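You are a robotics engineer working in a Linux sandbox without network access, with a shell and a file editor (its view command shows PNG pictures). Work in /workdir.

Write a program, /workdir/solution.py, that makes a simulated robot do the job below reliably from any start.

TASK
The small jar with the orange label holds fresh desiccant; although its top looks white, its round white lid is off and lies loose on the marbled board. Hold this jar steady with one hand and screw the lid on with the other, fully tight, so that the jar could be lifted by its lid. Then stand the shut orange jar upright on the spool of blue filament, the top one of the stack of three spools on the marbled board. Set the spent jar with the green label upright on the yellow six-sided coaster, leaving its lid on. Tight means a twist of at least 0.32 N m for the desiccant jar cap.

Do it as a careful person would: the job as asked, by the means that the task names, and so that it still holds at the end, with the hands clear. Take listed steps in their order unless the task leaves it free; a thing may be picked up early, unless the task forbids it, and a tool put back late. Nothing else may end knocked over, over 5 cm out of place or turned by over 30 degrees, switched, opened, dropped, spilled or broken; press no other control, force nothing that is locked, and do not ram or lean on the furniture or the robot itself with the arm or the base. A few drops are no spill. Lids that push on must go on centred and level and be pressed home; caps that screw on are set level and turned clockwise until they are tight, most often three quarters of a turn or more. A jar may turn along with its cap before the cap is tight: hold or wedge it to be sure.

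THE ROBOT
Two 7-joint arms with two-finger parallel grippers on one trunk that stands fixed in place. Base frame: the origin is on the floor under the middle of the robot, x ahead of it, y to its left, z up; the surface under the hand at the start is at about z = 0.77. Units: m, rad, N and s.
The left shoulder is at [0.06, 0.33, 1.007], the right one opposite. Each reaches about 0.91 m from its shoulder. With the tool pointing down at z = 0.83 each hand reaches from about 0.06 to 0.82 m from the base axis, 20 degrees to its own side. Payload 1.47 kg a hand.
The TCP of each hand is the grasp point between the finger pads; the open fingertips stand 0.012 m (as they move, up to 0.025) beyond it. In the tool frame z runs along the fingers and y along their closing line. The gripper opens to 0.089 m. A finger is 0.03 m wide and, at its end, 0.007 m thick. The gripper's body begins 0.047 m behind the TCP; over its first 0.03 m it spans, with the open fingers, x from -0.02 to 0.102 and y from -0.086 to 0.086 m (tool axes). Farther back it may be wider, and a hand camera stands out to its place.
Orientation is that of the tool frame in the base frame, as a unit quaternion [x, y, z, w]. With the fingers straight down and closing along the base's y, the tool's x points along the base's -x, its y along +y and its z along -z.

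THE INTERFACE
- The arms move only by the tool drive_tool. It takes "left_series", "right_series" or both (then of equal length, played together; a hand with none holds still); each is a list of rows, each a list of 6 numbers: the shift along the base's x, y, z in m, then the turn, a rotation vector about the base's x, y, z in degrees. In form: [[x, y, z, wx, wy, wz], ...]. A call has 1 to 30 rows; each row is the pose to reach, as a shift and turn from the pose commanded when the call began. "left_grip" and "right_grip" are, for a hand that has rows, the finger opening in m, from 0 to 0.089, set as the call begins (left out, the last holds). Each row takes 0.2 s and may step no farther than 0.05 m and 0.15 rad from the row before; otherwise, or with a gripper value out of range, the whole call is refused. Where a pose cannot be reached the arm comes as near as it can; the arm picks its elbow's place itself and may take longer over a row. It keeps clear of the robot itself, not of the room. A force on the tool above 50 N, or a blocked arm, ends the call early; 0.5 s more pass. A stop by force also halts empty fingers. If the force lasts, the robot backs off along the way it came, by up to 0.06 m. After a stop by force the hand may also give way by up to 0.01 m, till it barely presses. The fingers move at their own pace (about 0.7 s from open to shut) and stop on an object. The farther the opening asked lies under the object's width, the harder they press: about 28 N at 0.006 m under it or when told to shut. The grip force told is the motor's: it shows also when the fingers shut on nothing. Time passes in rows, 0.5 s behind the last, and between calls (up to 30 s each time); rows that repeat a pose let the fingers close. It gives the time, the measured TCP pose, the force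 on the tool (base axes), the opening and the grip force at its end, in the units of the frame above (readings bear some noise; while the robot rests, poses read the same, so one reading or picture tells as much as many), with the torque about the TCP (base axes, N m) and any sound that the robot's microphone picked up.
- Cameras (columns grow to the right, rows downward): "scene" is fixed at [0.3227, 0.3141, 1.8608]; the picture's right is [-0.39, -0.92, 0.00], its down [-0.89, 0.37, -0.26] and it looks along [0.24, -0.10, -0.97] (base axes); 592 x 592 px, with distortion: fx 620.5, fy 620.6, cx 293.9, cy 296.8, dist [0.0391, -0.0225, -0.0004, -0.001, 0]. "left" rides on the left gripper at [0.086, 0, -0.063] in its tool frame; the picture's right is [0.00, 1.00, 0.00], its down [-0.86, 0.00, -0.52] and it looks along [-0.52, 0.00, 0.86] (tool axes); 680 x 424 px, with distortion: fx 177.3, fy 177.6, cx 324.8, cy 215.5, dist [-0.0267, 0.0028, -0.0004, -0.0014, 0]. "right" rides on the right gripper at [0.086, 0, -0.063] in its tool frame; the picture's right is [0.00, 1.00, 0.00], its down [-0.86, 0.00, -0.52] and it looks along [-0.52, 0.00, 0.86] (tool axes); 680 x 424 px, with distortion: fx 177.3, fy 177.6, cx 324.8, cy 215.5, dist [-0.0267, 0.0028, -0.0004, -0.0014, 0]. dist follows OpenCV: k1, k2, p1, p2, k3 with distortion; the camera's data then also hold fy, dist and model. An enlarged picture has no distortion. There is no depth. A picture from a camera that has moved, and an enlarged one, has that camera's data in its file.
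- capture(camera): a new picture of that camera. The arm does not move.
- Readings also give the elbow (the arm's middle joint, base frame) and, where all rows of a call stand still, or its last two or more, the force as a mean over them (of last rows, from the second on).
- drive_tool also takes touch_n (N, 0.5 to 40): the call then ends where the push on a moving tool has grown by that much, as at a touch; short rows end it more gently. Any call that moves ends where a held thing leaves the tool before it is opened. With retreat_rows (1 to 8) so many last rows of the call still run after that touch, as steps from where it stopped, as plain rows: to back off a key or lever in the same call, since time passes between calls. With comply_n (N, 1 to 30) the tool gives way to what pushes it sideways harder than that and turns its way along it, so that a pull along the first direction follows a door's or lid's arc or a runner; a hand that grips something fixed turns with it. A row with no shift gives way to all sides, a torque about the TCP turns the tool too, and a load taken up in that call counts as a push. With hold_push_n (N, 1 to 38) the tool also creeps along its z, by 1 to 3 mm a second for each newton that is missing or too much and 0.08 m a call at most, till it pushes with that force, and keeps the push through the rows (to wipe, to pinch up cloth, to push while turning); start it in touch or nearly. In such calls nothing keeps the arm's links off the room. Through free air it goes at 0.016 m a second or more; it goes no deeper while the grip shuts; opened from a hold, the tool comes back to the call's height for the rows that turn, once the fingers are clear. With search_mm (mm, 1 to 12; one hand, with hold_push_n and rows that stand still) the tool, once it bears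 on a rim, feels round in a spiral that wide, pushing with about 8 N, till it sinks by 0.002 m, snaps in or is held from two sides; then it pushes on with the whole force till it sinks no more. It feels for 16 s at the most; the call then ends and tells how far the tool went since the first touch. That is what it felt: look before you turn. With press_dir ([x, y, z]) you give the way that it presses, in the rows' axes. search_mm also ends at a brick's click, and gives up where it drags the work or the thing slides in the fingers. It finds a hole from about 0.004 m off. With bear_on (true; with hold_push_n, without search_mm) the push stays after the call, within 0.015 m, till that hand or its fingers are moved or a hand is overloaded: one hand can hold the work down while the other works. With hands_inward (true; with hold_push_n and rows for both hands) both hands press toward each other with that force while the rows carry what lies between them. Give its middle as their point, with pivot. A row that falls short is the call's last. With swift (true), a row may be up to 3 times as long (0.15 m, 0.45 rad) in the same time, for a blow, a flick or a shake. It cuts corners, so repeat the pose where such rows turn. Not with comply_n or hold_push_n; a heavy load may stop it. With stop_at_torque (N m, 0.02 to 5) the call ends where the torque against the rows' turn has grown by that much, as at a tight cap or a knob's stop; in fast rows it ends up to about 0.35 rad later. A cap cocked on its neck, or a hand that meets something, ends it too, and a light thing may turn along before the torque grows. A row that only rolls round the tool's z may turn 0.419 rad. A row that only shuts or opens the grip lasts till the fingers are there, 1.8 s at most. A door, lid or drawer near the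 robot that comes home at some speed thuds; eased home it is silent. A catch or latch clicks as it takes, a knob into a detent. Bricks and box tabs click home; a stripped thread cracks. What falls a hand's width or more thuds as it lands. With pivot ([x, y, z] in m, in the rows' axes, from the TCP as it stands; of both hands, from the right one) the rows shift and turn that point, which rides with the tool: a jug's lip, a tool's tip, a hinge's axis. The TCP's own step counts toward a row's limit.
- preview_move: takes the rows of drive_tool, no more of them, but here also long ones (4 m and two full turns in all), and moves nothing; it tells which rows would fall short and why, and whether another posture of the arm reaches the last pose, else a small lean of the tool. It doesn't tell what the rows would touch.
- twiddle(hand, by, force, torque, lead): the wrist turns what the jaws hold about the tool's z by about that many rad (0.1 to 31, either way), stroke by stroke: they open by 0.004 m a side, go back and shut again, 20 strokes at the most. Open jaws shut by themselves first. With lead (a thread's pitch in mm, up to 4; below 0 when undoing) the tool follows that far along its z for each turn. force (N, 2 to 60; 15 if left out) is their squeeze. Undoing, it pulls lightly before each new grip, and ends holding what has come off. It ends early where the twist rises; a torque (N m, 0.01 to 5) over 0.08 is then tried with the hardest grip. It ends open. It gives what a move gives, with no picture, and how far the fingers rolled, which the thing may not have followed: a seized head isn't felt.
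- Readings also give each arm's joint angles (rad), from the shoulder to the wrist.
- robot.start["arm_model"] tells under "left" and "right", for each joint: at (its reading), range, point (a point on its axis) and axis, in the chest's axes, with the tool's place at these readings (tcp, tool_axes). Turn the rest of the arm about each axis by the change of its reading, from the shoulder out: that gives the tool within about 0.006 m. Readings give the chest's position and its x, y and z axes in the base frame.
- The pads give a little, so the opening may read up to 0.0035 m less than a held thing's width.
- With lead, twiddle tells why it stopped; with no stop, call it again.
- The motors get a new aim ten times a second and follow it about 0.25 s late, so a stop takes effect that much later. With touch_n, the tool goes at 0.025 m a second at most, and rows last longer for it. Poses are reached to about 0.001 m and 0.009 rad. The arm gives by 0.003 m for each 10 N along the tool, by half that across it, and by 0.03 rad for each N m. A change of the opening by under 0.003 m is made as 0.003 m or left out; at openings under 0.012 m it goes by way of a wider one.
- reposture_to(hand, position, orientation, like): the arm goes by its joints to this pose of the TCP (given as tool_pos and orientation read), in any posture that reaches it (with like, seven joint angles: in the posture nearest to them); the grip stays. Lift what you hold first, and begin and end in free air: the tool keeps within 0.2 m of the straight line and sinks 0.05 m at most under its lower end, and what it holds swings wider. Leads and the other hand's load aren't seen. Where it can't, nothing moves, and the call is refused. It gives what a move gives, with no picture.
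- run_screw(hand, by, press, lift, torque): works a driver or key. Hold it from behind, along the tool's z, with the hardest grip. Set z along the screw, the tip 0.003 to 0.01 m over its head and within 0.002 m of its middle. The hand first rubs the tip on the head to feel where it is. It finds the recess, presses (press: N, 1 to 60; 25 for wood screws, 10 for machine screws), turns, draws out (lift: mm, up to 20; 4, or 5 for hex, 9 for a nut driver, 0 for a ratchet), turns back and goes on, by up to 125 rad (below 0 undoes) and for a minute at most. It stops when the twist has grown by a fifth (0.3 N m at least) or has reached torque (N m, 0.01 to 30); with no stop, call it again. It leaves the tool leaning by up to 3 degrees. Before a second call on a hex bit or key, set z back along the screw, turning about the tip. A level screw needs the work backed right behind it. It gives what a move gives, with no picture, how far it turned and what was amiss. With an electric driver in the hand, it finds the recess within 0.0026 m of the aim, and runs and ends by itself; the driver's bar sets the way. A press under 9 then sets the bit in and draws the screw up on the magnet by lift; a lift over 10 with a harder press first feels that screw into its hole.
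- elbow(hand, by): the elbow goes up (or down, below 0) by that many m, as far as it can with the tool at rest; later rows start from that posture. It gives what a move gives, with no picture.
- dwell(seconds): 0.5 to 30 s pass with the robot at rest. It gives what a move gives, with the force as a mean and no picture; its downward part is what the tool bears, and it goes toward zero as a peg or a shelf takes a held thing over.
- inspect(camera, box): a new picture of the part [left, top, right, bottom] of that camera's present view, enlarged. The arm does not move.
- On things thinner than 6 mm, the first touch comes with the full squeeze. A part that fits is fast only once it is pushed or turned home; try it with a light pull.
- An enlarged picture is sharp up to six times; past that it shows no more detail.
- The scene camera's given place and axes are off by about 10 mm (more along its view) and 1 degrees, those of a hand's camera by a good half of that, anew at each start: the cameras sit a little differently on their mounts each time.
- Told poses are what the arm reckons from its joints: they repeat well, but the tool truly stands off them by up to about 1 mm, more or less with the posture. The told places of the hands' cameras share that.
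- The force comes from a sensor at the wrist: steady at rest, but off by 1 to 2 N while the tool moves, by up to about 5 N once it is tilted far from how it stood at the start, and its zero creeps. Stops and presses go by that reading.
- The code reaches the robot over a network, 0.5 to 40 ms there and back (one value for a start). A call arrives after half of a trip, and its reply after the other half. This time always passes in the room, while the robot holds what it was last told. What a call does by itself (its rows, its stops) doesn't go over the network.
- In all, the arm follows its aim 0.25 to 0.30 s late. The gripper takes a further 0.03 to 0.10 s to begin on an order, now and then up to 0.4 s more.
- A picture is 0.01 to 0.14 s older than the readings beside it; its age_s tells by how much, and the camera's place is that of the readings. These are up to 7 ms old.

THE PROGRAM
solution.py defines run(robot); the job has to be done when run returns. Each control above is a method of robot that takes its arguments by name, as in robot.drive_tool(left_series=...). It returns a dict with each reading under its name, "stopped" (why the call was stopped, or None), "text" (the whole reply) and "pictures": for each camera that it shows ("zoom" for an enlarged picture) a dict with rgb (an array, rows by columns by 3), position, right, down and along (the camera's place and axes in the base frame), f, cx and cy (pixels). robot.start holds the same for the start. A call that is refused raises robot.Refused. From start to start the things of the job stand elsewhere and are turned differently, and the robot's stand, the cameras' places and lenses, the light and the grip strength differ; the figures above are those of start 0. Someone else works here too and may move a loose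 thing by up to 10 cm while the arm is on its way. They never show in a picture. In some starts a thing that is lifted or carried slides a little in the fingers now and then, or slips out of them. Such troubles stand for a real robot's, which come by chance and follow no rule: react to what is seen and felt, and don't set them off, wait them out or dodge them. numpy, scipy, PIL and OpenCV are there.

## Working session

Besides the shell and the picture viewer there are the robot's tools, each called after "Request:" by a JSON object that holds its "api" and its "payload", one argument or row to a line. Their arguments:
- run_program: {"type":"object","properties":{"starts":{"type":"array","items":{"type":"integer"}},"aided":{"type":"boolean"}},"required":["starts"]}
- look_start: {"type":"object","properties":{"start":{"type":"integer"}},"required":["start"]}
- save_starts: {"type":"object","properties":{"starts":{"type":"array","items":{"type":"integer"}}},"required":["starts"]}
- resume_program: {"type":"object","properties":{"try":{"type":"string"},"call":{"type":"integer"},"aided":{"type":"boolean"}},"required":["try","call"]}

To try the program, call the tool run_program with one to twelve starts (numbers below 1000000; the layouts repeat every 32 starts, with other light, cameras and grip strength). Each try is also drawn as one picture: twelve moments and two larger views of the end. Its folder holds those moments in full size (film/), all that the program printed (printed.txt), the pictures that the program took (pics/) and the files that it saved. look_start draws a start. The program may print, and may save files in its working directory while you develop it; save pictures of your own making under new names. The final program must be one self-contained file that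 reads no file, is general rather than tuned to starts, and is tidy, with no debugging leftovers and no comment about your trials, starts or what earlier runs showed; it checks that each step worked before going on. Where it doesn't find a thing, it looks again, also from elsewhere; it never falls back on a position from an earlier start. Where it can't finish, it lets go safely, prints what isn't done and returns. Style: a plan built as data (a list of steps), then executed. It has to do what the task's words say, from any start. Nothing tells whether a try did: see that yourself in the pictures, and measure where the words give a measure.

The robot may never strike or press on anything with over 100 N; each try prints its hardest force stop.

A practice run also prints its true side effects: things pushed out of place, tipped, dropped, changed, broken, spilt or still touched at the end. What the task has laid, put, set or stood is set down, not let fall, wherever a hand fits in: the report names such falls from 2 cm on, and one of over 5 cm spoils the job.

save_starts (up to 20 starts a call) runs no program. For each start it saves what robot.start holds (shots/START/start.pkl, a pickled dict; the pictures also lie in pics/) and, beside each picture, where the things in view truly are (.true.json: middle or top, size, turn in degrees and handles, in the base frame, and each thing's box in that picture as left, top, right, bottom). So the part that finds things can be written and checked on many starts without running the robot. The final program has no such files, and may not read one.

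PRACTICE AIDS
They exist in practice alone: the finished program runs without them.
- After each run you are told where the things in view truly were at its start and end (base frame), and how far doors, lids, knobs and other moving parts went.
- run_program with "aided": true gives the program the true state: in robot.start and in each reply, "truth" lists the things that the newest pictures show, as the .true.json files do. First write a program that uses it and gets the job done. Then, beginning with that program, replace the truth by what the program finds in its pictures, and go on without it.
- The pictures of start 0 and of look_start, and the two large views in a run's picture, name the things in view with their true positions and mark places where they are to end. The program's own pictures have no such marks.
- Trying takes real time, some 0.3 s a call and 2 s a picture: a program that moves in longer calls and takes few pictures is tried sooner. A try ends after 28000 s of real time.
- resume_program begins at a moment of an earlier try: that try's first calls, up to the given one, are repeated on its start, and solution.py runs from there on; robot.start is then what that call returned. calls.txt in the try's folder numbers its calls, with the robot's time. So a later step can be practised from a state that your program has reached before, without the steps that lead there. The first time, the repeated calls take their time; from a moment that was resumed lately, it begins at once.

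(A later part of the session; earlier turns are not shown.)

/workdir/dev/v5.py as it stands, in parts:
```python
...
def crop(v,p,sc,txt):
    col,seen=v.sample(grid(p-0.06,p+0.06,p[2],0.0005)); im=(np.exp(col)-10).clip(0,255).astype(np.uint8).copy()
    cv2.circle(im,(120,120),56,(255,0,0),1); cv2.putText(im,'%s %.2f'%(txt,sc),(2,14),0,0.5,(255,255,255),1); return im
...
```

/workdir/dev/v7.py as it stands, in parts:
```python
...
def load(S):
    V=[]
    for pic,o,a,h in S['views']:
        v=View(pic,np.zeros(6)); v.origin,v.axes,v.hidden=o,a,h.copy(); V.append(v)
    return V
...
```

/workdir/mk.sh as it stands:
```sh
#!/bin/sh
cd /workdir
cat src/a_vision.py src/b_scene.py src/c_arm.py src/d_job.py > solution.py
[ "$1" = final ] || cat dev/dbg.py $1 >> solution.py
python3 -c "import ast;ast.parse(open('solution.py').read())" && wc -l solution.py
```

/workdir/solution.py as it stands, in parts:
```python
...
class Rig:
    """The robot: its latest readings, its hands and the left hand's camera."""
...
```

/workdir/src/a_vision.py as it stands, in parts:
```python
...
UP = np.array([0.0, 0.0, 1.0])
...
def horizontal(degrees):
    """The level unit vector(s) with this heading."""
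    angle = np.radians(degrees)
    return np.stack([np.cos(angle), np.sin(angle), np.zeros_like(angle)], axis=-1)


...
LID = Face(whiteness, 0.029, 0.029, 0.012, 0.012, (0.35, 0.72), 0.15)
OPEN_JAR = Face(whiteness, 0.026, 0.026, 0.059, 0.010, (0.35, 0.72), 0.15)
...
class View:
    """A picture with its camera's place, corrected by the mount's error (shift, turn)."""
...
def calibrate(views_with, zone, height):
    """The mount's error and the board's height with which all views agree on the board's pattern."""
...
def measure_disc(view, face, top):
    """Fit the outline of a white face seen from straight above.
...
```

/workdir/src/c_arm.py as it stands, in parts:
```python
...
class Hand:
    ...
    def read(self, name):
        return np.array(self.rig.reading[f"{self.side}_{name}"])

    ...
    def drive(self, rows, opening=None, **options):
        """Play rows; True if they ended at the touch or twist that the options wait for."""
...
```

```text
truly, at the end (base frame, m): desiccant jar middle [0.79, 0.386, 1.013], turned 55.0 degrees; filament spool middle [0.815, 0.382, 0.951], turned -10.0 degrees; desiccant jar middle [0.616, 0.482, 0.822], turned -110.0 degrees; hexagon coaster middle [0.615, 0.482, 0.789], turned -48.0 degrees; first filament printer home button middle [0.494, -0.105, 0.821], slid to -0.0 (shut 0.0, open 0.003); first filament printer heat button middle [0.494, -0.131, 0.821], slid to -0.0 (shut 0.0, open 0.003); first filament printer feed button middle [0.494, -0.156, 0.821], slid to -0.0 (shut 0.0, open 0.003); memory stick middle [0.523, 0.03, 0.812], turned 90.0 degrees; first filament printer print button middle [0.494, -0.182, 0.821], slid to -0.0 (shut 0.0, open 0.003); first filament printer stop button middle [0.494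, -0.207, 0.821], slid to -0.0 (shut 0.0, open 0.003); first filament printer first levelling wheel middle [0.62, 0.035, 0.853], turned to 0.0 degrees (shut -90.0, open 90.0); first filament printer head middle [0.646, 0.07, 0.945], slid to 0.0 (shut 0.0, open 0.235); first filament printer second levelling wheel middle [0.62, -0.141, 0.853], turned to 0.0 degrees (shut -90.0, open 90.0); desiccant jar cap middle [0.616, 0.482, 0.849], turned -110.0 degrees; first filament printer feed tube middle [0.697, -0.025, 0.977]; first filament printer middle [0.68, -0.012, 1.098], turned -90.0 degrees
truly, parts that move: first filament printer head slides from 0 (shut) to 235 (open) mm: 0 at the start, 0 to 0 on the way, 0 at the end; first filament printer home button slides from 0 (shut) to 3 (open) mm: -0 at the start, -0 to -0 on the way, -0 at the end; first filament printer heat button slides from 0 (shut) to 3 (open) mm: -0 at the start, -0 to -0 on the way, -0 at the end; first filament printer first levelling wheel turns from -90 (shut) to 90 (open) degrees: 0 at the start, 0 to 0 on the way, 0 at the end; first filament printer feed button slides from 0 (shut) to 3 (open) mm: -0 at the start, -0 to -0 on the way, -0 at the end; first filament printer gantry slides from -12 (shut) to 200 (open) mm: -0.4 at the start, -0.4 to -0.4 on the way, -0.4 at the end; first filament printer extruder lever turns from 0 (shut) to 40 (open) degrees: 0 at the start, 0 to 0 on the way, 0 at the end; first filament printer print button slides from 0 (shut) to 3 (open) mm: -0 at the start, -0 to -0 on the way, -0 at the end
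set the lid on the orange jar: the lid does not go over the neck
the lid is tight after 263 degrees, at 0.50 N m
all done

start 58: the program ran to its end; ended at 226 s after 187 calls; force stops 0; side effects: none; picture: runs/027_start58/film.png
truly, at the start (base frame, m): desiccant jar middle [0.478, 0.315, 0.815], turned -38.0 degrees; filament spool middle [0.815, 0.382, 0.951], turned -10.0 degrees; desiccant jar middle [0.5, 0.42, 0.815], turned -90.0 degrees; hexagon coaster middle [0.585, 0.325, 0.789], turned -80.0 degrees; first filament printer head middle [0.646, 0.07, 0.945], slid to 0.0 (shut 0.0, open 0.235); desiccant jar cap middle [0.5, 0.42, 0.842], turned -90.0 degrees; memory stick middle [0.523, 0.03, 0.812], turned 90.0 degrees; desiccant jar cap middle [0.39, 0.2, 0.792], turned -90.0 degrees; first filament printer home button middle [0.494, -0.105, 0.821], slid to -0.0 (shut 0.0, open 0.003); first filament printer heat button middle [0.494, -0.131, 0.821], slid to -0.0 (shut 0.0, open 0.003); first filament printer feed tube middle [0.697, -0.025, 0.977]; first filament printer feed button middle [0.494, -0.156, 0.821], slid to -0.0 (shut 0.0, open 0.003); first filament printer first levelling wheel middle [0.62, 0.035, 0.853], turned to 0.0 degrees (shut -90.0, open 90.0); first filament printer gantry middle [0.707, 0.029, 0.962], slid to -0.0004 (shut -0.012, open 0.2); first filament printer print button middle [0.494, -0.182, 0.821], slid to -0.0 (shut 0.0, open 0.003); first filament printer extruder lever middle [0.731, 0.065, 1.011], turned to 0.0 degrees (shut 0.0, open 40.0)
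truly, at the end (base frame, m): desiccant jar middle [0.788, 0.387, 1.013], turned 22.0 degrees; filament spool middle [0.815, 0.382, 0.951], turned -10.0 degrees; desiccant jar middle [0.586, 0.327, 0.822], turned -100.0 degrees; hexagon coaster middle [0.585, 0.325, 0.789], turned -80.0 degrees; first filament printer home button middle [0.494, -0.105, 0.821], slid to -0.0 (shut 0.0, open 0.003); first filament printer heat button middle [0.494, -0.131, 0.821], slid to -0.0 (shut 0.0, open 0.003); first filament printer feed button middle [0.494, -0.156, 0.821], slid to -0.0 (shut 0.0, open 0.003); memory stick middle [0.523, 0.03, 0.812], turned 90.0 degrees; first filament printer print button middle [0.494, -0.182, 0.821], slid to -0.0 (shut 0.0, open 0.003); first filament printer stop button middle [0.494, -0.207, 0.821], slid to -0.0 (shut 0.0, open 0.003); first filament printer file button middle [0.52, -0.21, 0.836], slid to -0.0 (shut 0.0, open 0.003); first filament printer first levelling wheel middle [0.62, 0.035, 0.853], turned to 0.0 degrees (shut -90.0, open 90.0); first filament printer head middle [0.646, 0.07, 0.945], slid to 0.0 (shut 0.0, open 0.235); first filament printer second levelling wheel middle [0.62, -0.141, 0.853], turned to 0.0 degrees (shut -90.0, open 90.0); desiccant jar cap middle [0.586, 0.327, 0.849], turned -100.0 degrees; first filament printer power switch middle [0.605, -0.198, 0.838], turned to -9.0 degrees (shut -9.0, open 9.0)
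truly, parts that move: first filament printer head slides from 0 (shut) to 235 (open) mm: 0 at the start, 0 to 0 on the way, 0 at the end; first filament printer home button slides from 0 (shut) to 3 (open) mm: -0 at the start, -0 to -0 on the way, -0 at the end; first filament printer heat button slides from 0 (shut) to 3 (open) mm: -0 at the start, -0 to -0 on the way, -0 at the end; first filament printer feed button slides from 0 (shut) to 3 (open) mm: -0 at the start, -0 to -0 on the way, -0 at the end; first filament printer first levelling wheel turns from -90 (shut) to 90 (open) degrees: 0 at the start, 0 to 0 on the way, 0 at the end; first filament printer gantry slides from -12 (shut) to 200 (open) mm: -0.4 at the start, -0.4 to -0.4 on the way, -0.4 at the end; first filament printer print button slides from 0 (shut) to 3 (open) mm: -0 at the start, -0 to -0 on the way, -0 at the end; first filament printer extruder lever turns from 0 (shut) to 40 (open) degrees: 0 at the start, 0 to 0 on the way, 0 at the end
the lid is tight after 266 degrees, at 0.57 N m
all done

start 59: the program ran to its end; ended at 262 s after 201 calls; force stops 0; side effects: none; picture: runs/027_start59/film.png
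truly, at the start (base frame, m): desiccant jar middle [0.422, 0.36, 0.815], turned -3.0 degrees; filament spool middle [0.765, 0.432, 0.951], turned -10.0 degrees; desiccant jar middle [0.45, 0.47, 0.815], turned -90.0 degrees; hexagon coaster middle [0.303, 0.585, 0.789], turned 92.0 degrees; desiccant jar cap middle [0.45, 0.47, 0.842], turned -90.0 degrees; first filament printer head middle [0.596, 0.12, 0.945], slid to 0.0 (shut 0.0, open 0.235); first filament printer feed tube middle [0.647, 0.025, 0.977]; first filament printer home button middle [0.444, -0.055, 0.821], slid to -0.0 (shut 0.0, open 0.003); memory stick middle [0.473, 0.08, 0.812], turned 90.0 degrees; first filament printer heat button middle [0.444, -0.081, 0.821], slid to -0.0 (shut 0.0, open 0.003); first filament printer gantry middle [0.657, 0.079, 0.962], slid to -0.0004 (shut -0.012, open 0.2); first filament printer extruder lever middle [0.681, 0.115, 1.011], turned to 0.0 degrees (shut 0.0, open 40.0); first filament printer feed button middle [0.444, -0.106, 0.821], slid to -0.0 (shut 0.0, open 0.003); first filament printer first levelling wheel middle [0.57, 0.085, 0.853], turned to 0.0 degrees (shut -90.0, open 90.0); first filament printer print button middle [0.444, -0.132, 0.821], slid to -0.0 (shut 0.0, open 0.003); first filament printer middle [0.63, 0.038, 1.098], turned -90.0 degrees
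truly, at the end (base frame, m): desiccant jar middle [0.739, 0.434, 1.013], turned 135.0 degrees; filament spool middle [0.765, 0.432, 0.951], turned -10.0 degrees; desiccant jar middle [0.305, 0.586, 0.822], turned -90.0 degrees; hexagon coaster middle [0.303, 0.585, 0.789], turned 92.0 degrees; first filament printer home button middle [0.444, -0.055, 0.821], slid to -0.0 (shut 0.0, open 0.003); first filament printer heat button middle [0.444, -0.081, 0.821], slid to -0.0 (shut 0.0, open 0.003); first filament printer feed button middle [0.444, -0.106, 0.821], slid to -0.0 (shut 0.0, open 0.003); first filament printer print button middle [0.444, -0.132, 0.821], slid to -0.0 (shut 0.0, open 0.003); first filament printer stop button middle [0.444, -0.157, 0.821], slid to -0.0 (shut 0.0, open 0.003); first filament printer file button middle [0.47, -0.16, 0.836], slid to -0.0 (shut 0.0, open 0.003); memory stick middle [0.473, 0.08, 0.812], turned 90.0 degrees; first filament printer second levelling wheel middle [0.57, -0.091, 0.853], turned to 0.0 degrees (shut -90.0, open 90.0); first filament printer first levelling wheel middle [0.57, 0.085, 0.853], turned to 0.0 degrees (shut -90.0, open 90.0); first filament printer head middle [0.596, 0.12, 0.945], slid to 0.0 (shut 0.0, open 0.235); first filament printer feed tube middle [0.647, 0.025, 0.977]; first filament printer middle [0.63, 0.038, 1.098], turned -90.0 degrees
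truly, parts that move: first filament printer head slides from 0 (shut) to 235 (open) mm: 0 at the start, 0 to 0 on the way, 0 at the end; first filament printer home button slides from 0 (shut) to 3 (open) mm: -0 at the start, -0 to -0 on the way, -0 at the end; first filament printer heat button slides from 0 (shut) to 3 (open) mm: -0 at the start, -0 to -0 on the way, -0 at the end; first filament printer gantry slides from -12 (shut) to 200 (open) mm: -0.4 at the start, -0.4 to -0.4 on the way, -0.4 at the end; first filament printer extruder lever turns from 0 (shut) to 40 (open) degrees: 0 at the start, 0 to 0 on the way, 0 at the end; first filament printer feed button slides from 0 (shut) to 3 (open) mm: -0 at the start, -0 to -0 on the way, -0 at the end; first filament printer first levelling wheel turns from -90 (shut) to 90 (open) degrees: 0 at the start, 0 to 0 on the way, 0 at the end; first filament printer print button slides from 0 (shut) to 3 (open) mm: -0 at the start, -0 to -0 on the way, -0 at the end
the lid is tight after 264 degrees, at 0.54 N m
stand the orange jar on the blue spool: the orange jar has slid in the fingers
all done
```

```bash
cd /workdir; ls runs/027_start48 runs/027_start48/film; python3 -c "
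from PIL import Image
print(Image.open('runs/027_start48/film.png').size)"; sed -n 18,34p runs/027_start48/calls.txt | tr '\n' ';'
```

```text
runs/027_start48:
calls.txt
film
film.png
pics
printed.txt
solution.py

runs/027_start48/film:
00_0s.png
01_20s.png
02_41s.png
03_59s.png
04_78s.png
05_98s.png
06_117s.png
07_139s.png
08_174s.png
09_208s.png
10_242s.png
11_273s.png
(1280, 1000)
18 35.5 s preview_move;19 37.5 s drive_tool;20 37.5 s capture;21 37.5 s inspect;22 37.6 s preview_move;23 38.9 s drive_tool;24 38.9 s capture;25 39.0 s preview_move;26 39.0 s preview_move;27 40.6 s drive_tool;28 40.6 s capture;29 40.6 s inspect;30 40.6 s capture;31 40.7 s preview_move;32 42.2 s drive_tool;33 42.2 s capture;34 42.3 s inspect;
```

View /workdir/runs/027_start57/film.png

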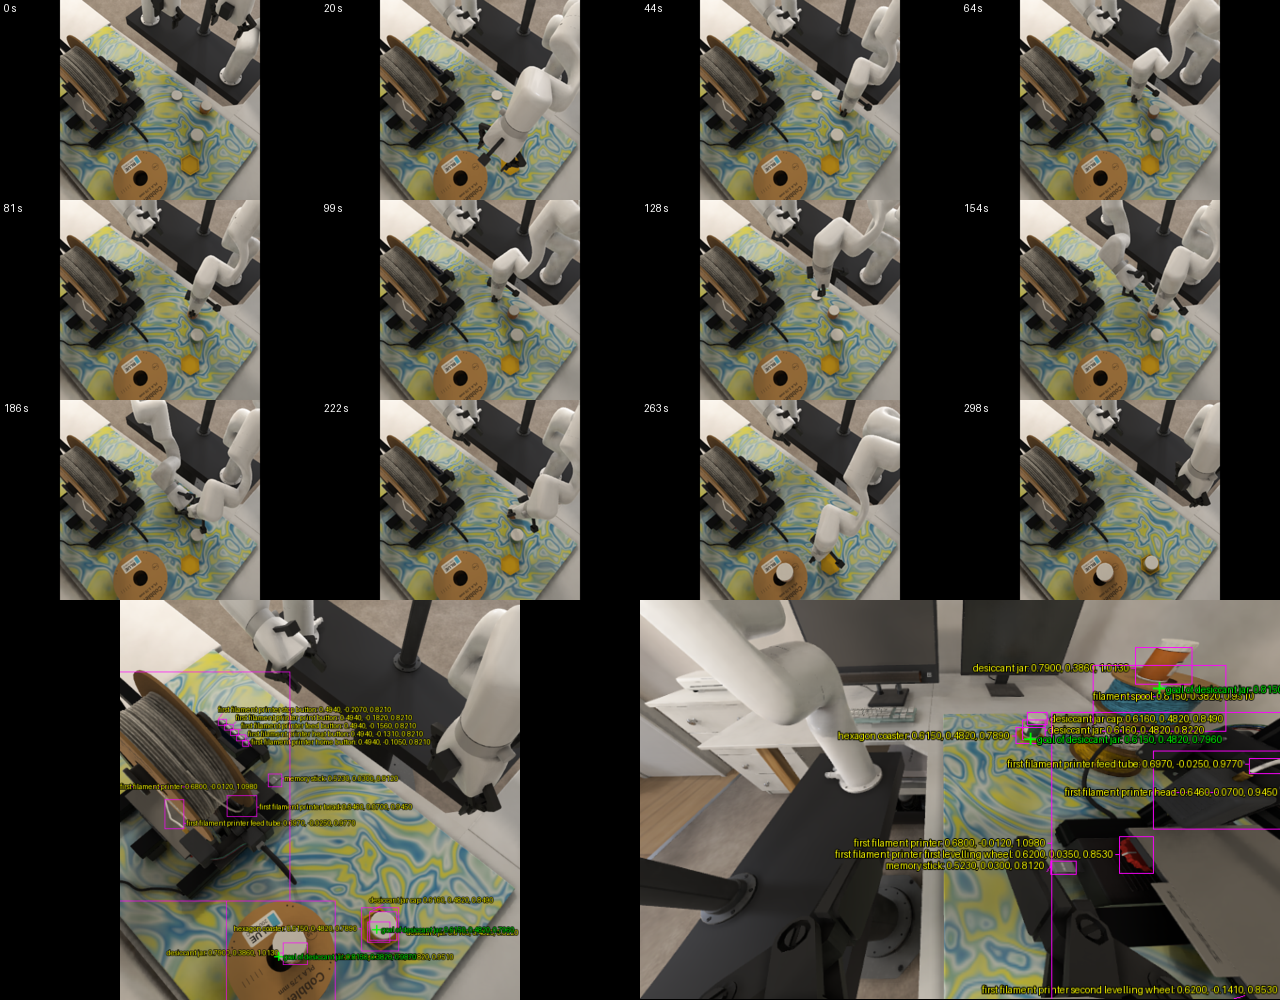

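```bash
cd /workdir; cat > dev/pm.py <<'EOF'
import sys,glob,json
from PIL import Image,ImageDraw
run,a,b=sys.argv[1],int(sys.argv[2]),int(sys.argv[3])
F=[f for f in sorted(glob.glob(f'runs/{run}/pics/*.png')) if a<=int(f.split('/')[-1][:3])<=b and 'right' not in f and 'scene' not in f]
W,H,C=340,212,4
m=Image.new('RGB',(W*C,H*((len(F)+C-1)//C)))
for i,f in enumerate(F):
    im=Image.open(f).convert('RGB')
    if 'zoom' in f: im.thumbnail((W,H))
    else: im=im.crop((170,150,510,362)) if len(sys.argv)>4 else im.resize((W,H))
    d=json.load(open(f[:-4]+'.json'))
    ImageDraw.Draw(im).text((3,3),f.split('/')[-1][:5]+str([round(x,3) for x in d['position']]),fill=(255,0,255))
    m.paste(im,(W*(i%C),H*(i//C)))
m.save('/tmp/m.png'); print([f.split('/')[-1][:5] for f in F])
EOF
ls runs/027_start57/pics | grep png | cut -c1-5 | tr '\n' ' '; echo; sed -n 40,90p runs/027_start57/calls.txt | tr '\n' ';'
```

```text
000_l 000_r 000_s 007_l 010_l 012_l 015_l 017_l 020_l 025_l 026_z 029_l 033_l 035_l 038_l 041_l 044_l 048_l 049_z 052_l 058_l 060_l 063_l 064_l 065_z 070_l 073_l 079_l 083_l 088_l 092_l 095_l 108_l 110_l 113_l 115_l 117_l 120_l 125_l 126_z 128_l 134_l 136_l 139_l 140_l 141_z 146_l 151_l 152_z 156_l 160_l 164_l 208_l 209_z 213_l 214_z 217_l 220_l 222_l 225_l 227_l 229_l 231_l 232_l 234_l 237_l 243_l 244_z 247_l 250_l 252_l 255_l 256_l 260_l 261_l 263_l 264_l 266_l 271_l 272_z 276_l 279_l 281_l 283_l 285_l 287_l 
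40 56.4 s drive_tool;41 56.4 s capture;42 56.4 s inspect;43 57.8 s drive_tool;44 57.8 s capture;45 58.9 s drive_tool;46 62.8 s drive_tool;47 63.7 s drive_tool;48 64.6 s drive_tool;49 64.6 s capture;50 66.0 s drive_tool;51 66.0 s capture;52 66.0 s preview_move;53 67.6 s drive_tool;54 67.6 s capture;55 67.6 s capture;56 67.6 s inspect;57 69.4 s drive_tool;58 70.3 s drive_tool;59 71.8 s drive_tool;60 71.8 s capture;61 72.7 s drive_tool;62 74.2 s drive_tool;63 74.2 s capture;64 75.2 s drive_tool;65 76.1 s drive_tool;66 77.0 s drive_tool;67 78.5 s drive_tool;68 78.5 s capture;69 79.4 s drive_tool;70 80.8 s drive_tool;71 80.8 s capture;72 81.8 s drive_tool;73 82.7 s drive_tool;74 83.7 s drive_tool;75 85.2 s drive_tool;76 85.2 s capture;77 86.1 s drive_tool;78 87.5 s drive_tool;79 87.5 s capture;80 88.5 s drive_tool;81 90.0 s drive_tool;82 90.0 s capture;83 91.3 s drive_tool;84 93.7 s drive_tool;85 94.9 s drive_tool;86 99.1 s drive_tool;87 100.1 s drive_tool;88 102.0 s drive_tool;89 103.5 s drive_tool;90 103.5 s preview_move;
```

```bash
cd /workdir; python3 dev/pm.py 027_start57 48 156 crop
```

```text
['048_l', '049_z', '052_l', '058_l', '060_l', '063_l', '064_l', '065_z', '070_l', '073_l', '079_l', '083_l', '088_l', '092_l', '095_l', '108_l', '110_l', '113_l', '115_l', '117_l', '120_l', '125_l', '126_z', '128_l', '134_l', '136_l', '139_l', '140_l', '141_z', '146_l', '151_l', '152_z', '156_l']
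```

View /tmp/m.png

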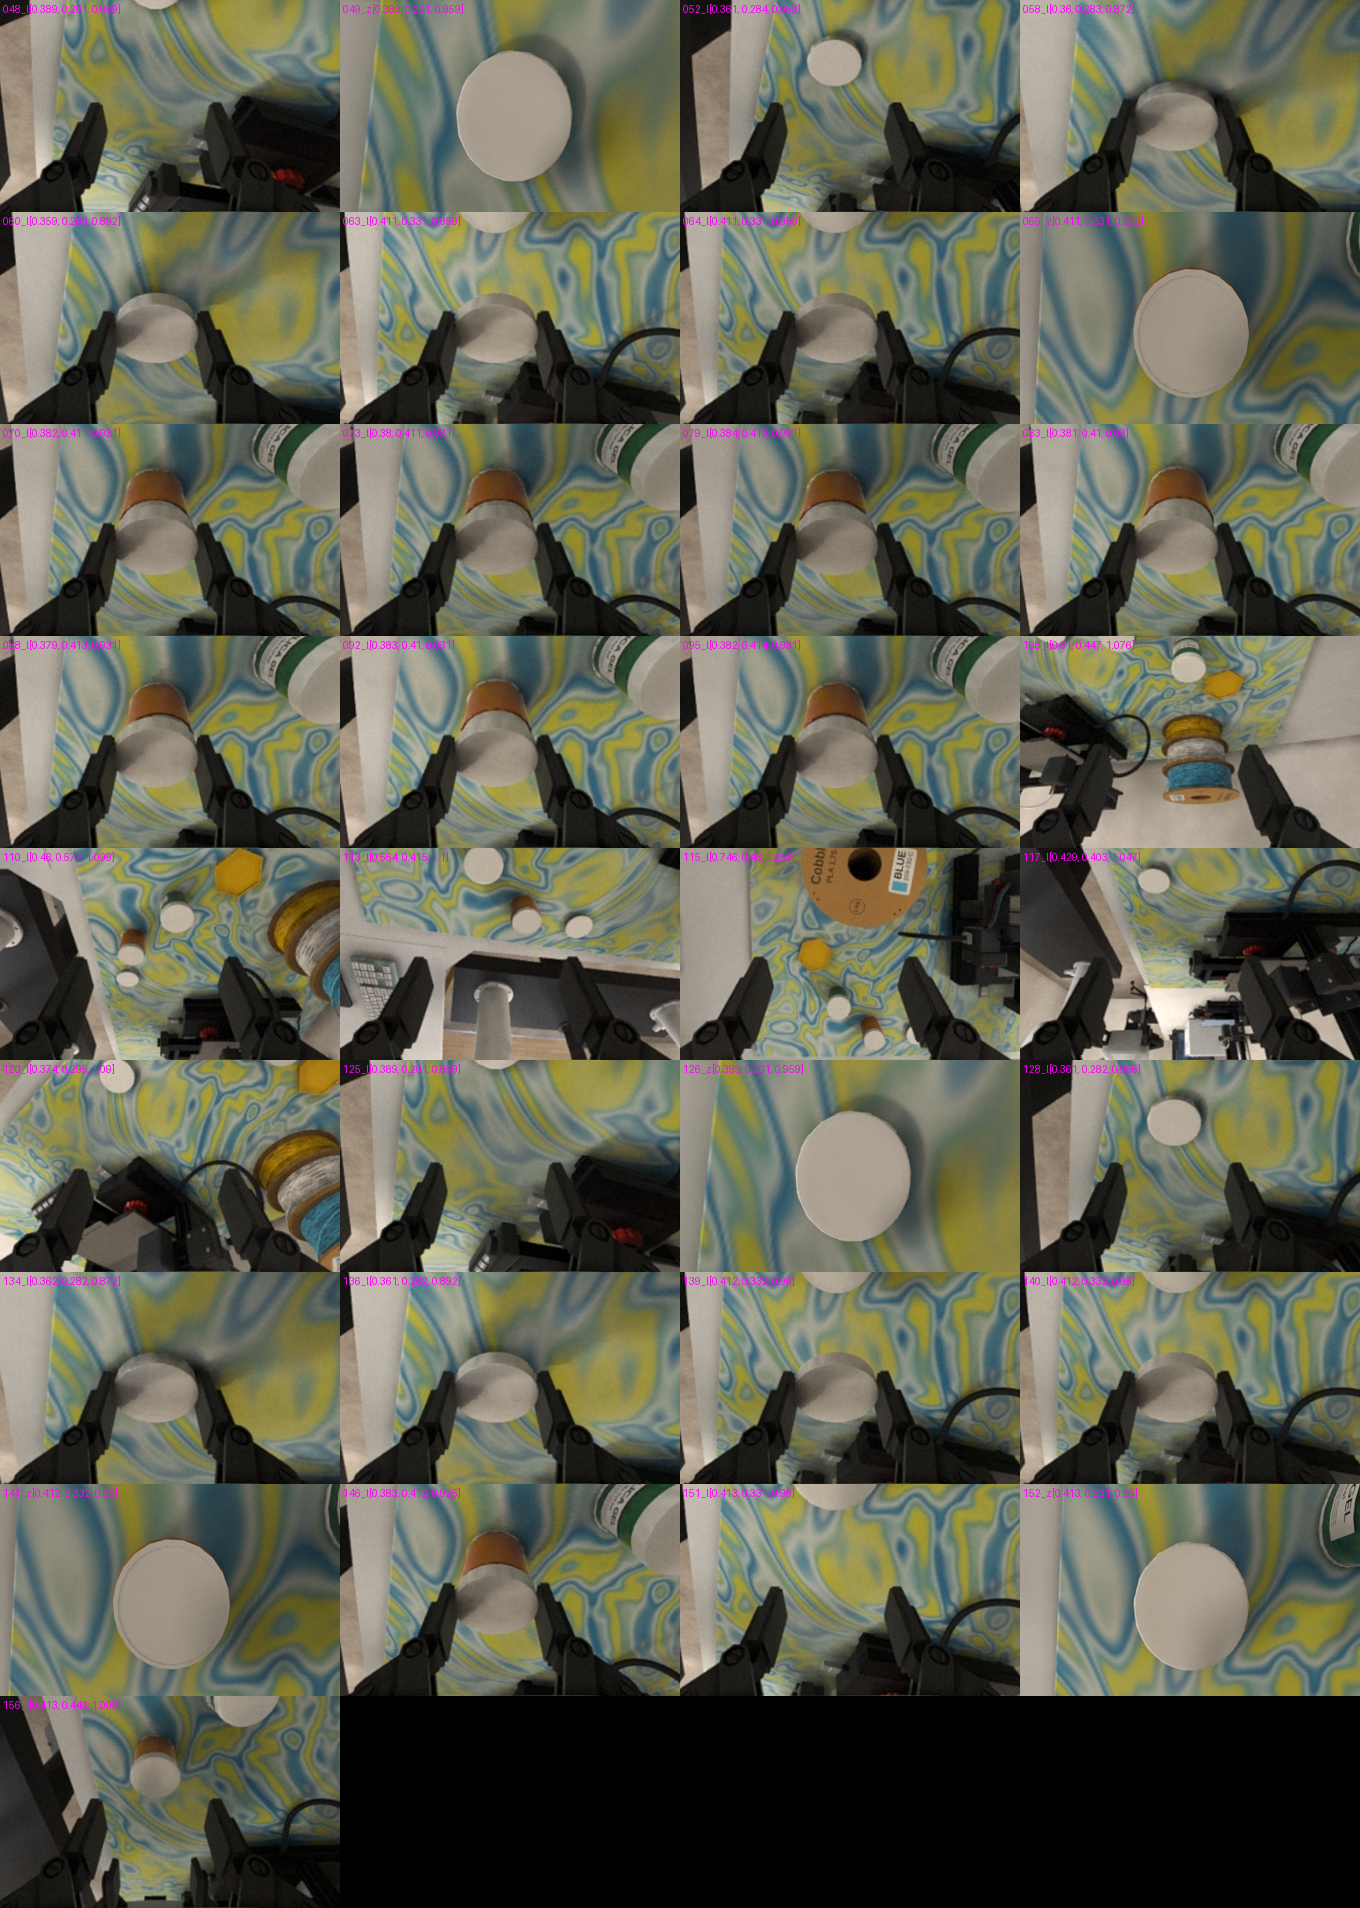

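```bash
cd /workdir; cat > /tmp/a.py <<'EOF'
import json,glob,numpy as np
from PIL import Image
exec(open('src/a_vision.py').read())
np.set_printoptions(precision=2,suppress=True)
def pic(run,n,k='left'):
    f=f'runs/{run}/pics/{n:03d}_{k}'; d=json.load(open(f+'.json'))
    d={k:(np.array(v) if isinstance(v,list) else v) for k,v in d.items()}; d['rgb']=np.array(Image.open(f+'.png').convert('RGB')); return d
run='027_start57'
shots=[pic(run,n) for n in (7,10,12,15,17,20)]
mount,board=calibrate(lambda m:[View(p,m) for p in shots],((0.20, 0.00), (0.76, 0.74)),0.78); print(mount*1000,board)
c,h=horizontal(20.),horizontal(-70.)
def tcp(p):
    R=np.column_stack([p[k] for k in ('right','down','along')])
    M=np.column_stack([[0,1,0],[-0.857,0,-0.515],[-0.515,0,0.857]])
    T=R@M.T
    return p['position']-T@[0.086,0,-0.063],T
for z,face,hh in ((49,LID,0.012),(65,OPEN_JAR,0.059),(126,LID,0.012),(141,OPEN_JAR,0.059),(152,LID,0.065)):
    p=pic(run,z,'zoom'); v=View(p,mount); top,ag=measure_disc(v,face,v.origin*[1,1,0]+(board+hh)*UP); print(z,(top*1000),ag)
    if z==65: J=top
for n in (58,60,63,70,73,79,83,88,92,95,134,136,139,146):
    p=pic(run,n); t,T=tcp(p); v=View(p,mount); top,ag=measure_disc(v,LID,t-0.011*UP); d=1000*(top-t); e=1000*(t-J)
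    print(n,'tcp',t*1000,'rel jar c %.1f h %.1f'%(e@c,e@h),'tilt',np.degrees(T[:2,2]),'inhand c %.1f h %.1f z %.1f (%.2f)'%(d@c,d@h,d[2]+11,ag))
EOF
python3 /tmp/a.py
```

```text
[ -0.63  -4.09 -12.02   6.65   4.78  -1.11] 0.7853871959190475
49 [390.2  201.75 798.17] 0.8083333333333333
65 [409.31 333.24 846.05] 0.5833333333333334
126 [388.82 204.53 794.15] 0.49166666666666664
141 [410.25 333.24 843.72] 0.43333333333333335
152 [411.07 338.99 844.12] 0.45
58 tcp [389.48 201.71 809.38] rel jar c -63.6 h 116.8 tilt [ 0.11 -0.43] inhand c 0.3 h 0.9 z -1.1 (0.72)
60 tcp [388.94 201.54 830.06] rel jar c -64.2 h 116.8 tilt [ 0.13 -0.42] inhand c 0.7 h 2.1 z -1.9 (0.74)
63 tcp [440.7  250.47 896.33] rel jar c 1.2 h 88.5 tilt [ 0.02 -0.14] inhand c 0.6 h 2.4 z -2.2 (0.76)
70 tcp [411.47 330.53 867.88] rel jar c 1.1 h 3.3 tilt [0.05 0.04] inhand c 0.7 h 2.6 z -2.4 (0.73)
73 tcp [409.31 330.1  868.34] rel jar c -1.1 h 2.9 tilt [ 0.08 -0.49] inhand c 0.6 h 2.4 z -2.0 (0.72)
79 tcp [412.92 331.64 867.76] rel jar c 2.8 h 2.7 tilt [-0.39 -0.24] inhand c 0.6 h 2.6 z -2.4 (0.70)
83 tcp [410.83 328.52 867.92] rel jar c -0.2 h 5.0 tilt [ 0.26 -0.27] inhand c 0.9 h 3.4 z -2.9 (0.80)
88 tcp [408.74 332.04 868.78] rel jar c -0.9 h 0.9 tilt [ 0.26 -0.25] inhand c 0.6 h 1.6 z -1.3 (0.67)
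92 tcp [412.78 329.12 867.94] rel jar c 1.8 h 5.1 tilt [-0.07  0.09] inhand c 0.7 h 2.8 z -2.5 (0.73)
95 tcp [411.41 332.86 868.12] rel jar c 1.8 h 1.1 tilt [ 0.26 -0.27] inhand c 0.6 h 0.7 z -0.3 (0.63)
134 tcp [391.17 201.12 809.42] rel jar c -62.2 h 117.9 tilt [-0.01 -0.15] inhand c 0.3 h -0.1 z -1.1 (0.72)
136 tcp [390.42 200.8  829.02] rel jar c -63.1 h 118.0 tilt [-0.03 -0.15] inhand c 0.7 h 1.6 z -2.0 (0.74)
139 tcp [441.67 250.69 897.5 ] rel jar c 2.2 h 88.6 tilt [-0.08 -0.09] inhand c 0.6 h 1.6 z -2.0 (0.78)
146 tcp [412.77 331.05 862.73] rel jar c 2.5 h 3.2 tilt [ 0.13 -0.39] inhand c 0.5 h 1.3 z -1.6 (0.68)
```

```bash
cd /workdir; cp solution.py final_027.py; for s in $(seq 48 59); do python3 - $s <<'EOF'
import sys,glob,json
s=sys.argv[1]; out=[]
for f in sorted(glob.glob(f'runs/027_start{s}/pics/*_left.json')):
    d=json.load(open(f)); z=d['position'][2]
    if 0.918<z<0.938 and d['along'][2]<-0.84 and d['along'][2]>-0.875: out.append(round(1000*z,1))
print(s,out)
EOF
done; cat > dev/x8.py <<'EOF'

def run(robot):
    rig=Rig(robot); L=rig.left
    print('start',L.read('tool_pos'),L.width)
    r=robot.drive_tool(left_series=[[0]*6]*2,hold_push_n=5,search_mm=4)
    print([l for l in r['text'].split('\n') if not l.startswith(('right','chest','left_j','left j'))])
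EOF
./mk.sh dev/x8.py
```

```text
48 [925.4, 925.1, 926.2, 924.9, 924.7, 924.7, 925.0, 925.0]
49 [925.7, 925.0, 924.1, 924.1, 925.1, 925.1]
50 [926.8, 925.4, 930.4, 925.6, 924.7, 923.8, 923.9, 924.4, 924.4]
51 [926.8, 925.1, 923.5, 923.5, 925.1, 925.1]
52 [926.3, 925.7, 924.6, 924.6, 924.6, 924.6]
53 [925.6, 923.6, 925.5, 924.5, 922.7, 922.7, 924.9, 924.9]
54 [924.6, 924.4, 926.3, 924.6, 924.6, 924.6, 924.8, 924.8]
55 [922.9, 922.6, 924.1, 922.5, 922.6, 922.6, 923.2, 923.2]
56 [925.8, 925.0, 924.1, 924.1, 924.5, 924.5, 924.4, 924.4]
57 [924.2, 923.4, 930.9, 930.6, 930.6, 930.4, 931.3, 931.1, 930.6, 925.1, 924.5, 923.5, 923.5, 924.3, 924.3, 924.3, 924.3]
58 [925.8, 924.8, 926.6, 925.2, 924.3, 924.3, 925.3, 925.1]
59 [922.9, 921.8, 920.7, 920.8, 922.1, 922.1]
1364 solution.py
```

Request:
{"api": "resume_program", "payload": {
  "try": "027_start57",
  "call": 59
}}

```text
start 57: the program ran to its end; ended at 90 s after 1 calls; force stops 0; side effects: gel/cap is still touched; picture: runs/028_start57/film.png
truly, at the start (base frame, m): desiccant jar middle [0.35, 0.358, 0.815], turned -36.0 degrees; filament spool middle [0.815, 0.382, 0.951], turned -10.0 degrees; desiccant jar middle [0.5, 0.42, 0.815], turned -90.0 degrees; hexagon coaster middle [0.615, 0.482, 0.789], turned -48.0 degrees; first filament printer head middle [0.646, 0.07, 0.945], slid to 0.0 (shut 0.0, open 0.235); memory stick middle [0.523, 0.03, 0.812], turned 90.0 degrees; desiccant jar cap middle [0.39, 0.2, 0.792], turned -90.0 degrees; first filament printer home button middle [0.494, -0.105, 0.821], slid to -0.0 (shut 0.0, open 0.003); first filament printer heat button middle [0.494, -0.131, 0.821], slid to -0.0 (shut 0.0, open 0.003); first filament printer feed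 tube middle [0.697, -0.025, 0.977]; first filament printer first levelling wheel middle [0.62, 0.035, 0.853], turned to 0.0 degrees (shut -90.0, open 90.0); first filament printer feed button middle [0.494, -0.156, 0.821], slid to -0.0 (shut 0.0, open 0.003); first filament printer gantry middle [0.707, 0.029, 0.962], slid to -0.0004 (shut -0.012, open 0.2); first filament printer extruder lever middle [0.731, 0.065, 1.011], turned to 0.0 degrees (shut 0.0, open 40.0)
truly, at the end (base frame, m): desiccant jar middle [0.413, 0.329, 0.815], turned -34.0 degrees; filament spool middle [0.815, 0.382, 0.951], turned -10.0 degrees; desiccant jar middle [0.5, 0.42, 0.815], turned -90.0 degrees; hexagon coaster middle [0.615, 0.482, 0.789], turned -48.0 degrees; desiccant jar cap middle [0.413, 0.329, 0.845], turned -89.0 degrees; desiccant jar cap middle [0.5, 0.42, 0.842], turned -90.0 degrees; first filament printer home button middle [0.494, -0.105, 0.821], slid to -0.0 (shut 0.0, open 0.003); first filament printer heat button middle [0.494, -0.131, 0.821], slid to -0.0 (shut 0.0, open 0.003); first filament printer feed button middle [0.494, -0.156, 0.821], slid to -0.0 (shut 0.0, open 0.003); memory stick middle [0.523, 0.03, 0.812], turned 90.0 degrees; first filament printer wiring loom middle [0.678, 0.223, 0.857]; first filament printer print button middle [0.494, -0.182, 0.821], slid to -0.0 (shut 0.0, open 0.003); first filament printer stop button middle [0.494, -0.207, 0.821], slid to -0.0 (shut 0.0, open 0.003); first filament printer file button middle [0.52, -0.21, 0.836], slid to -0.0 (shut 0.0, open 0.003); first filament printer first levelling wheel middle [0.62, 0.035, 0.853], turned to 0.0 degrees (shut -90.0, open 90.0); first filament printer head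 middle [0.646, 0.07, 0.945], slid to 0.0 (shut 0.0, open 0.235)
truly, parts that move: first filament printer head slides from 0 (shut) to 235 (open) mm: 0 at the start, 0 to 0 on the way, 0 at the end; first filament printer home button slides from 0 (shut) to 3 (open) mm: -0 at the start, -0 to -0 on the way, -0 at the end; first filament printer heat button slides from 0 (shut) to 3 (open) mm: -0 at the start, -0 to -0 on the way, -0 at the end; first filament printer first levelling wheel turns from -90 (shut) to 90 (open) degrees: 0 at the start, 0 to 0 on the way, 0 at the end; first filament printer feed button slides from 0 (shut) to 3 (open) mm: -0 at the start, -0 to -0 on the way, -0 at the end; first filament printer gantry slides from -12 (shut) to 200 (open) mm: -0.4 at the start, -0.4 to -0.4 on the way, -0.4 at the end; first filament printer extruder lever turns from 0 (shut) to 40 (open) degrees: 0 at the start, 0 to 0 on the way, 0 at the end; first filament printer print button slides from 0 (shut) to 3 (open) mm: -0 at the start, -0 to -0 on the way, -0 at the end
start [0.4118 0.3301 0.8674] 0.0575
['t: 89.5', 'left_tool_pos: [0.4125, 0.3294, 0.862]', 'left_orientation: [0.57, 0.822, 0.001, 0.002]', 'left_wrist_force: [1.2, 0.4, 6.0]', 'left_mean force: [-0.05, 0.07, 4.94]', 'left_ft_torque: [-0.03, 0.13, -0.01]', 'left_gripper_width: 0.0575', 'left_finger_force: 27.2', 'left_elbow: [0.0439, 0.3161, 1.3039]', 'the left tool went since the first touch: [-0.0001, -0.0007, 0.0]']
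```

```bash
cd /workdir; cat > dev/x8.py <<'EOF'

def run(robot):
    rig=Rig(robot); L=rig.left
    print('start',L.read('tool_pos'),L.width)
    for n in (2,4,6,8,11,15):
        s=L.drive([[0]*6]*6,hold_push_n=n)
        print(n,s,rig.reading['t'],L.read('tool_pos'),L.read('wrist_force'),L.read('ft_torque'),L.width)
EOF
./mk.sh dev/x8.py
```

```text
1365 solution.py
```

Request:
{"api": "resume_program", "payload": {
  "try": "027_start57",
  "call": 59
}}

```text
start 57: the program ran to its end; ended at 82 s after 6 calls; force stops 0; side effects: gel/cap is still touched; picture: runs/029_start57/film.png
truly, at the start (base frame, m): desiccant jar middle [0.35, 0.358, 0.815], turned -36.0 degrees; filament spool middle [0.815, 0.382, 0.951], turned -10.0 degrees; desiccant jar middle [0.5, 0.42, 0.815], turned -90.0 degrees; hexagon coaster middle [0.615, 0.482, 0.789], turned -48.0 degrees; first filament printer head middle [0.646, 0.07, 0.945], slid to 0.0 (shut 0.0, open 0.235); memory stick middle [0.523, 0.03, 0.812], turned 90.0 degrees; desiccant jar cap middle [0.39, 0.2, 0.792], turned -90.0 degrees; first filament printer home button middle [0.494, -0.105, 0.821], slid to -0.0 (shut 0.0, open 0.003); first filament printer heat button middle [0.494, -0.131, 0.821], slid to -0.0 (shut 0.0, open 0.003); first filament printer feed tube middle [0.697, -0.025, 0.977]; first filament printer first levelling wheel middle [0.62, 0.035, 0.853], turned to 0.0 degrees (shut -90.0, open 90.0); first filament printer feed button middle [0.494, -0.156, 0.821], slid to -0.0 (shut 0.0, open 0.003); first filament printer gantry middle [0.707, 0.029, 0.962], slid to -0.0004 (shut -0.012, open 0.2); first filament printer extruder lever middle [0.731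, 0.065, 1.011], turned to 0.0 degrees (shut 0.0, open 40.0)
truly, at the end (base frame, m): desiccant jar middle [0.414, 0.329, 0.815], turned -35.0 degrees; filament spool middle [0.815, 0.382, 0.951], turned -10.0 degrees; desiccant jar middle [0.5, 0.42, 0.815], turned -90.0 degrees; hexagon coaster middle [0.615, 0.482, 0.789], turned -48.0 degrees; desiccant jar cap middle [0.414, 0.329, 0.845], turned -90.0 degrees; desiccant jar cap middle [0.5, 0.42, 0.842], turned -90.0 degrees; first filament printer home button middle [0.494, -0.105, 0.821], slid to -0.0 (shut 0.0, open 0.003); first filament printer heat button middle [0.494, -0.131, 0.821], slid to -0.0 (shut 0.0, open 0.003); first filament printer feed button middle [0.494, -0.156, 0.821], slid to -0.0 (shut 0.0, open 0.003); memory stick middle [0.523, 0.03, 0.812], turned 90.0 degrees; first filament printer wiring loom middle [0.678, 0.223, 0.857]; first filament printer print button middle [0.494, -0.182, 0.821], slid to -0.0 (shut 0.0, open 0.003); first filament printer stop button middle [0.494, -0.207, 0.821], slid to -0.0 (shut 0.0, open 0.003); first filament printer first levelling wheel middle [0.62, 0.035, 0.853], turned to 0.0 degrees (shut -90.0, open 90.0); first filament printer head middle [0.646, 0.07, 0.945], slid to 0.0 (shut 0.0, open 0.235); first filament printer second levelling wheel middle [0.62, -0.141, 0.853], turned to 0.0 degrees (shut -90.0, open 90.0)
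truly, parts that move: first filament printer head slides from 0 (shut) to 235 (open) mm: 0 at the start, 0 to 0 on the way, 0 at the end; first filament printer home button slides from 0 (shut) to 3 (open) mm: -0 at the start, -0 to -0 on the way, -0 at the end; first filament printer heat button slides from 0 (shut) to 3 (open) mm: -0 at the start, -0 to -0 on the way, -0 at the end; first filament printer first levelling wheel turns from -90 (shut) to 90 (open) degrees: 0 at the start, 0 to 0 on the way, 0 at the end; first filament printer feed button slides from 0 (shut) to 3 (open) mm: -0 at the start, -0 to -0 on the way, -0 at the end; first filament printer gantry slides from -12 (shut) to 200 (open) mm: -0.4 at the start, -0.4 to -0.4 on the way, -0.4 at the end; first filament printer extruder lever turns from 0 (shut) to 40 (open) degrees: 0 at the start, 0 to 0 on the way, 0 at the end; first filament printer print button slides from 0 (shut) to 3 (open) mm: -0 at the start, -0 to -0 on the way, -0 at the end
start [0.4118 0.3301 0.8674] 0.0575
2 False 73.5 [0.412  0.3301 0.8627] [ 0.1  0.2 -0.7] [-0.02  0.02  0.01] 0.0575
4 False 75.2 [0.4126 0.33   0.8619] [ 0.4 -0.1  3.4] [-0.01  0.07  0.01] 0.0575
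6 False 77.0 [0.4127 0.33   0.8618] [-0.1 -0.2  5.6] [-0.02  0.18  0.01] 0.0575
8 False 78.7 [0.4128 0.33   0.8618] [-0.7 -0.1  7.6] [-0.04  0.23  0.01] 0.0575
11 False 80.4 [0.413  0.33   0.8618] [-2.2  0.1 10. ] [-0.05  0.24  0.  ] 0.0575
15 False 82.2 [0.4133 0.3302 0.8619] [-4.   0.2 14.5] [-0.07  0.31 -0.01] 0.0575
```

Request:
{"api": "resume_program", "payload": {
  "try": "020_start46",
  "call": 59
}}

```text
start 46: the program ran to its end; ended at 74 s after 6 calls; force stops 0; side effects: gel/cap is still touched; picture: runs/030_start46/film.png
truly, at the start (base frame, m): desiccant jar middle [0.511, 0.281, 0.815], turned -28.0 degrees; filament spool middle [0.865, 0.382, 0.951], turned -10.0 degrees; desiccant jar middle [0.55, 0.42, 0.815], turned -90.0 degrees; hexagon coaster middle [0.409, 0.349, 0.789], turned -83.0 degrees; first filament printer head middle [0.696, 0.07, 0.945], slid to 0.0 (shut 0.0, open 0.235); memory stick middle [0.573, 0.03, 0.812], turned 90.0 degrees; desiccant jar cap middle [0.44, 0.2, 0.792], turned -90.0 degrees; first filament printer home button middle [0.544, -0.105, 0.821], slid to -0.0 (shut 0.0, open 0.003); first filament printer heat button middle [0.544, -0.131, 0.821], slid to -0.0 (shut 0.0, open 0.003); first filament printer first levelling wheel middle [0.67, 0.035, 0.853], turned to 0.0 degrees (shut -90.0, open 90.0); first filament printer feed tube middle [0.747, -0.025, 0.977]; first filament printer feed button middle [0.544, -0.156, 0.821], slid to -0.0 (shut 0.0, open 0.003); first filament printer gantry middle [0.757, 0.029, 0.962], slid to -0.0004 (shut -0.012, open 0.2); first filament printer extruder lever middle [0.781, 0.065, 1.011], turned to 0.0 degrees (shut 0.0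, open 40.0); first filament printer print button middle [0.544, -0.182, 0.821], slid to -0.0 (shut 0.0, open 0.003); first filament printer middle [0.73, -0.012, 1.098], turned -90.0 degrees
truly, at the end (base frame, m): desiccant jar middle [0.471, 0.271, 0.815], turned -38.0 degrees; filament spool middle [0.865, 0.382, 0.951], turned -10.0 degrees; desiccant jar middle [0.55, 0.42, 0.815], turned -90.0 degrees; hexagon coaster middle [0.409, 0.349, 0.789], turned -83.0 degrees; desiccant jar cap middle [0.471, 0.271, 0.845], turned -91.0 degrees; desiccant jar cap middle [0.55, 0.42, 0.842], turned -90.0 degrees; first filament printer wiring loom middle [0.728, 0.223, 0.857]; memory stick middle [0.573, 0.03, 0.812], turned 90.0 degrees; first filament printer home button middle [0.544, -0.105, 0.821], slid to -0.0 (shut 0.0, open 0.003); first filament printer heat button middle [0.544, -0.131, 0.821], slid to -0.0 (shut 0.0, open 0.003); first filament printer first levelling wheel middle [0.67, 0.035, 0.853], turned to 0.0 degrees (shut -90.0, open 90.0); marbled board middle [0.715, 0.095, 0.778], turned -90.0 degrees; first filament printer head middle [0.696, 0.07, 0.945], slid to 0.0 (shut 0.0, open 0.235); first filament printer feed button middle [0.544, -0.156, 0.821], slid to -0.0 (shut 0.0, open 0.003); first filament printer print button middle [0.544, -0.182, 0.821], slid to -0.0 (shut 0.0, open 0.003); first filament printer stop button middle [0.544, -0.207, 0.821], slid to -0.0 (shut 0.0, open 0.003)
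truly, parts that move: first filament printer head slides from 0 (shut) to 235 (open) mm: 0 at the start, 0 to 0 on the way, 0 at the end; first filament printer home button slides from 0 (shut) to 3 (open) mm: -0 at the start, -0 to -0 on the way, -0 at the end; first filament printer heat button slides from 0 (shut) to 3 (open) mm: -0 at the start, -0 to -0 on the way, -0 at the end; first filament printer first levelling wheel turns from -90 (shut) to 90 (open) degrees: 0 at the start, 0 to 0 on the way, 0 at the end; first filament printer feed button slides from 0 (shut) to 3 (open) mm: -0 at the start, -0 to -0 on the way, -0 at the end; first filament printer gantry slides from -12 (shut) to 200 (open) mm: -0.4 at the start, -0.4 to -0.4 on the way, -0.4 at the end; first filament printer extruder lever turns from 0 (shut) to 40 (open) degrees: 0 at the start, 0 to 0 on the way, 0 at the end; first filament printer print button slides from 0 (shut) to 3 (open) mm: -0 at the start, -0 to -0 on the way, -0 at the end
start [0.4713 0.2697 0.8677] 0.0577
2 False 65.1 [0.4715 0.2696 0.8676] [0.1 0.5 2.6] [-0.13  0.04  0.01] 0.0577
4 False 66.8 [0.4716 0.2695 0.8676] [-0.3  0.5  3. ] [-0.11  0.05  0.  ] 0.0577
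6 False 68.5 [0.4716 0.2697 0.8671] [-0.5 -0.2  5.5] [-0.17  0.07  0.01] 0.0577
8 False 70.2 [0.4707 0.2689 0.8618] [-0.8 -0.9  3.5] [-0.02  0.13  0.03] 0.0577
11 False 71.9 [0.4715 0.269  0.8618] [-1.9 -0.6 10.7] [0.03 0.28 0.01] 0.0577
15 False 73.6 [0.4717 0.2691 0.8617] [-3.5  0.  14.7] [-0.05  0.34  0.01] 0.0577
```

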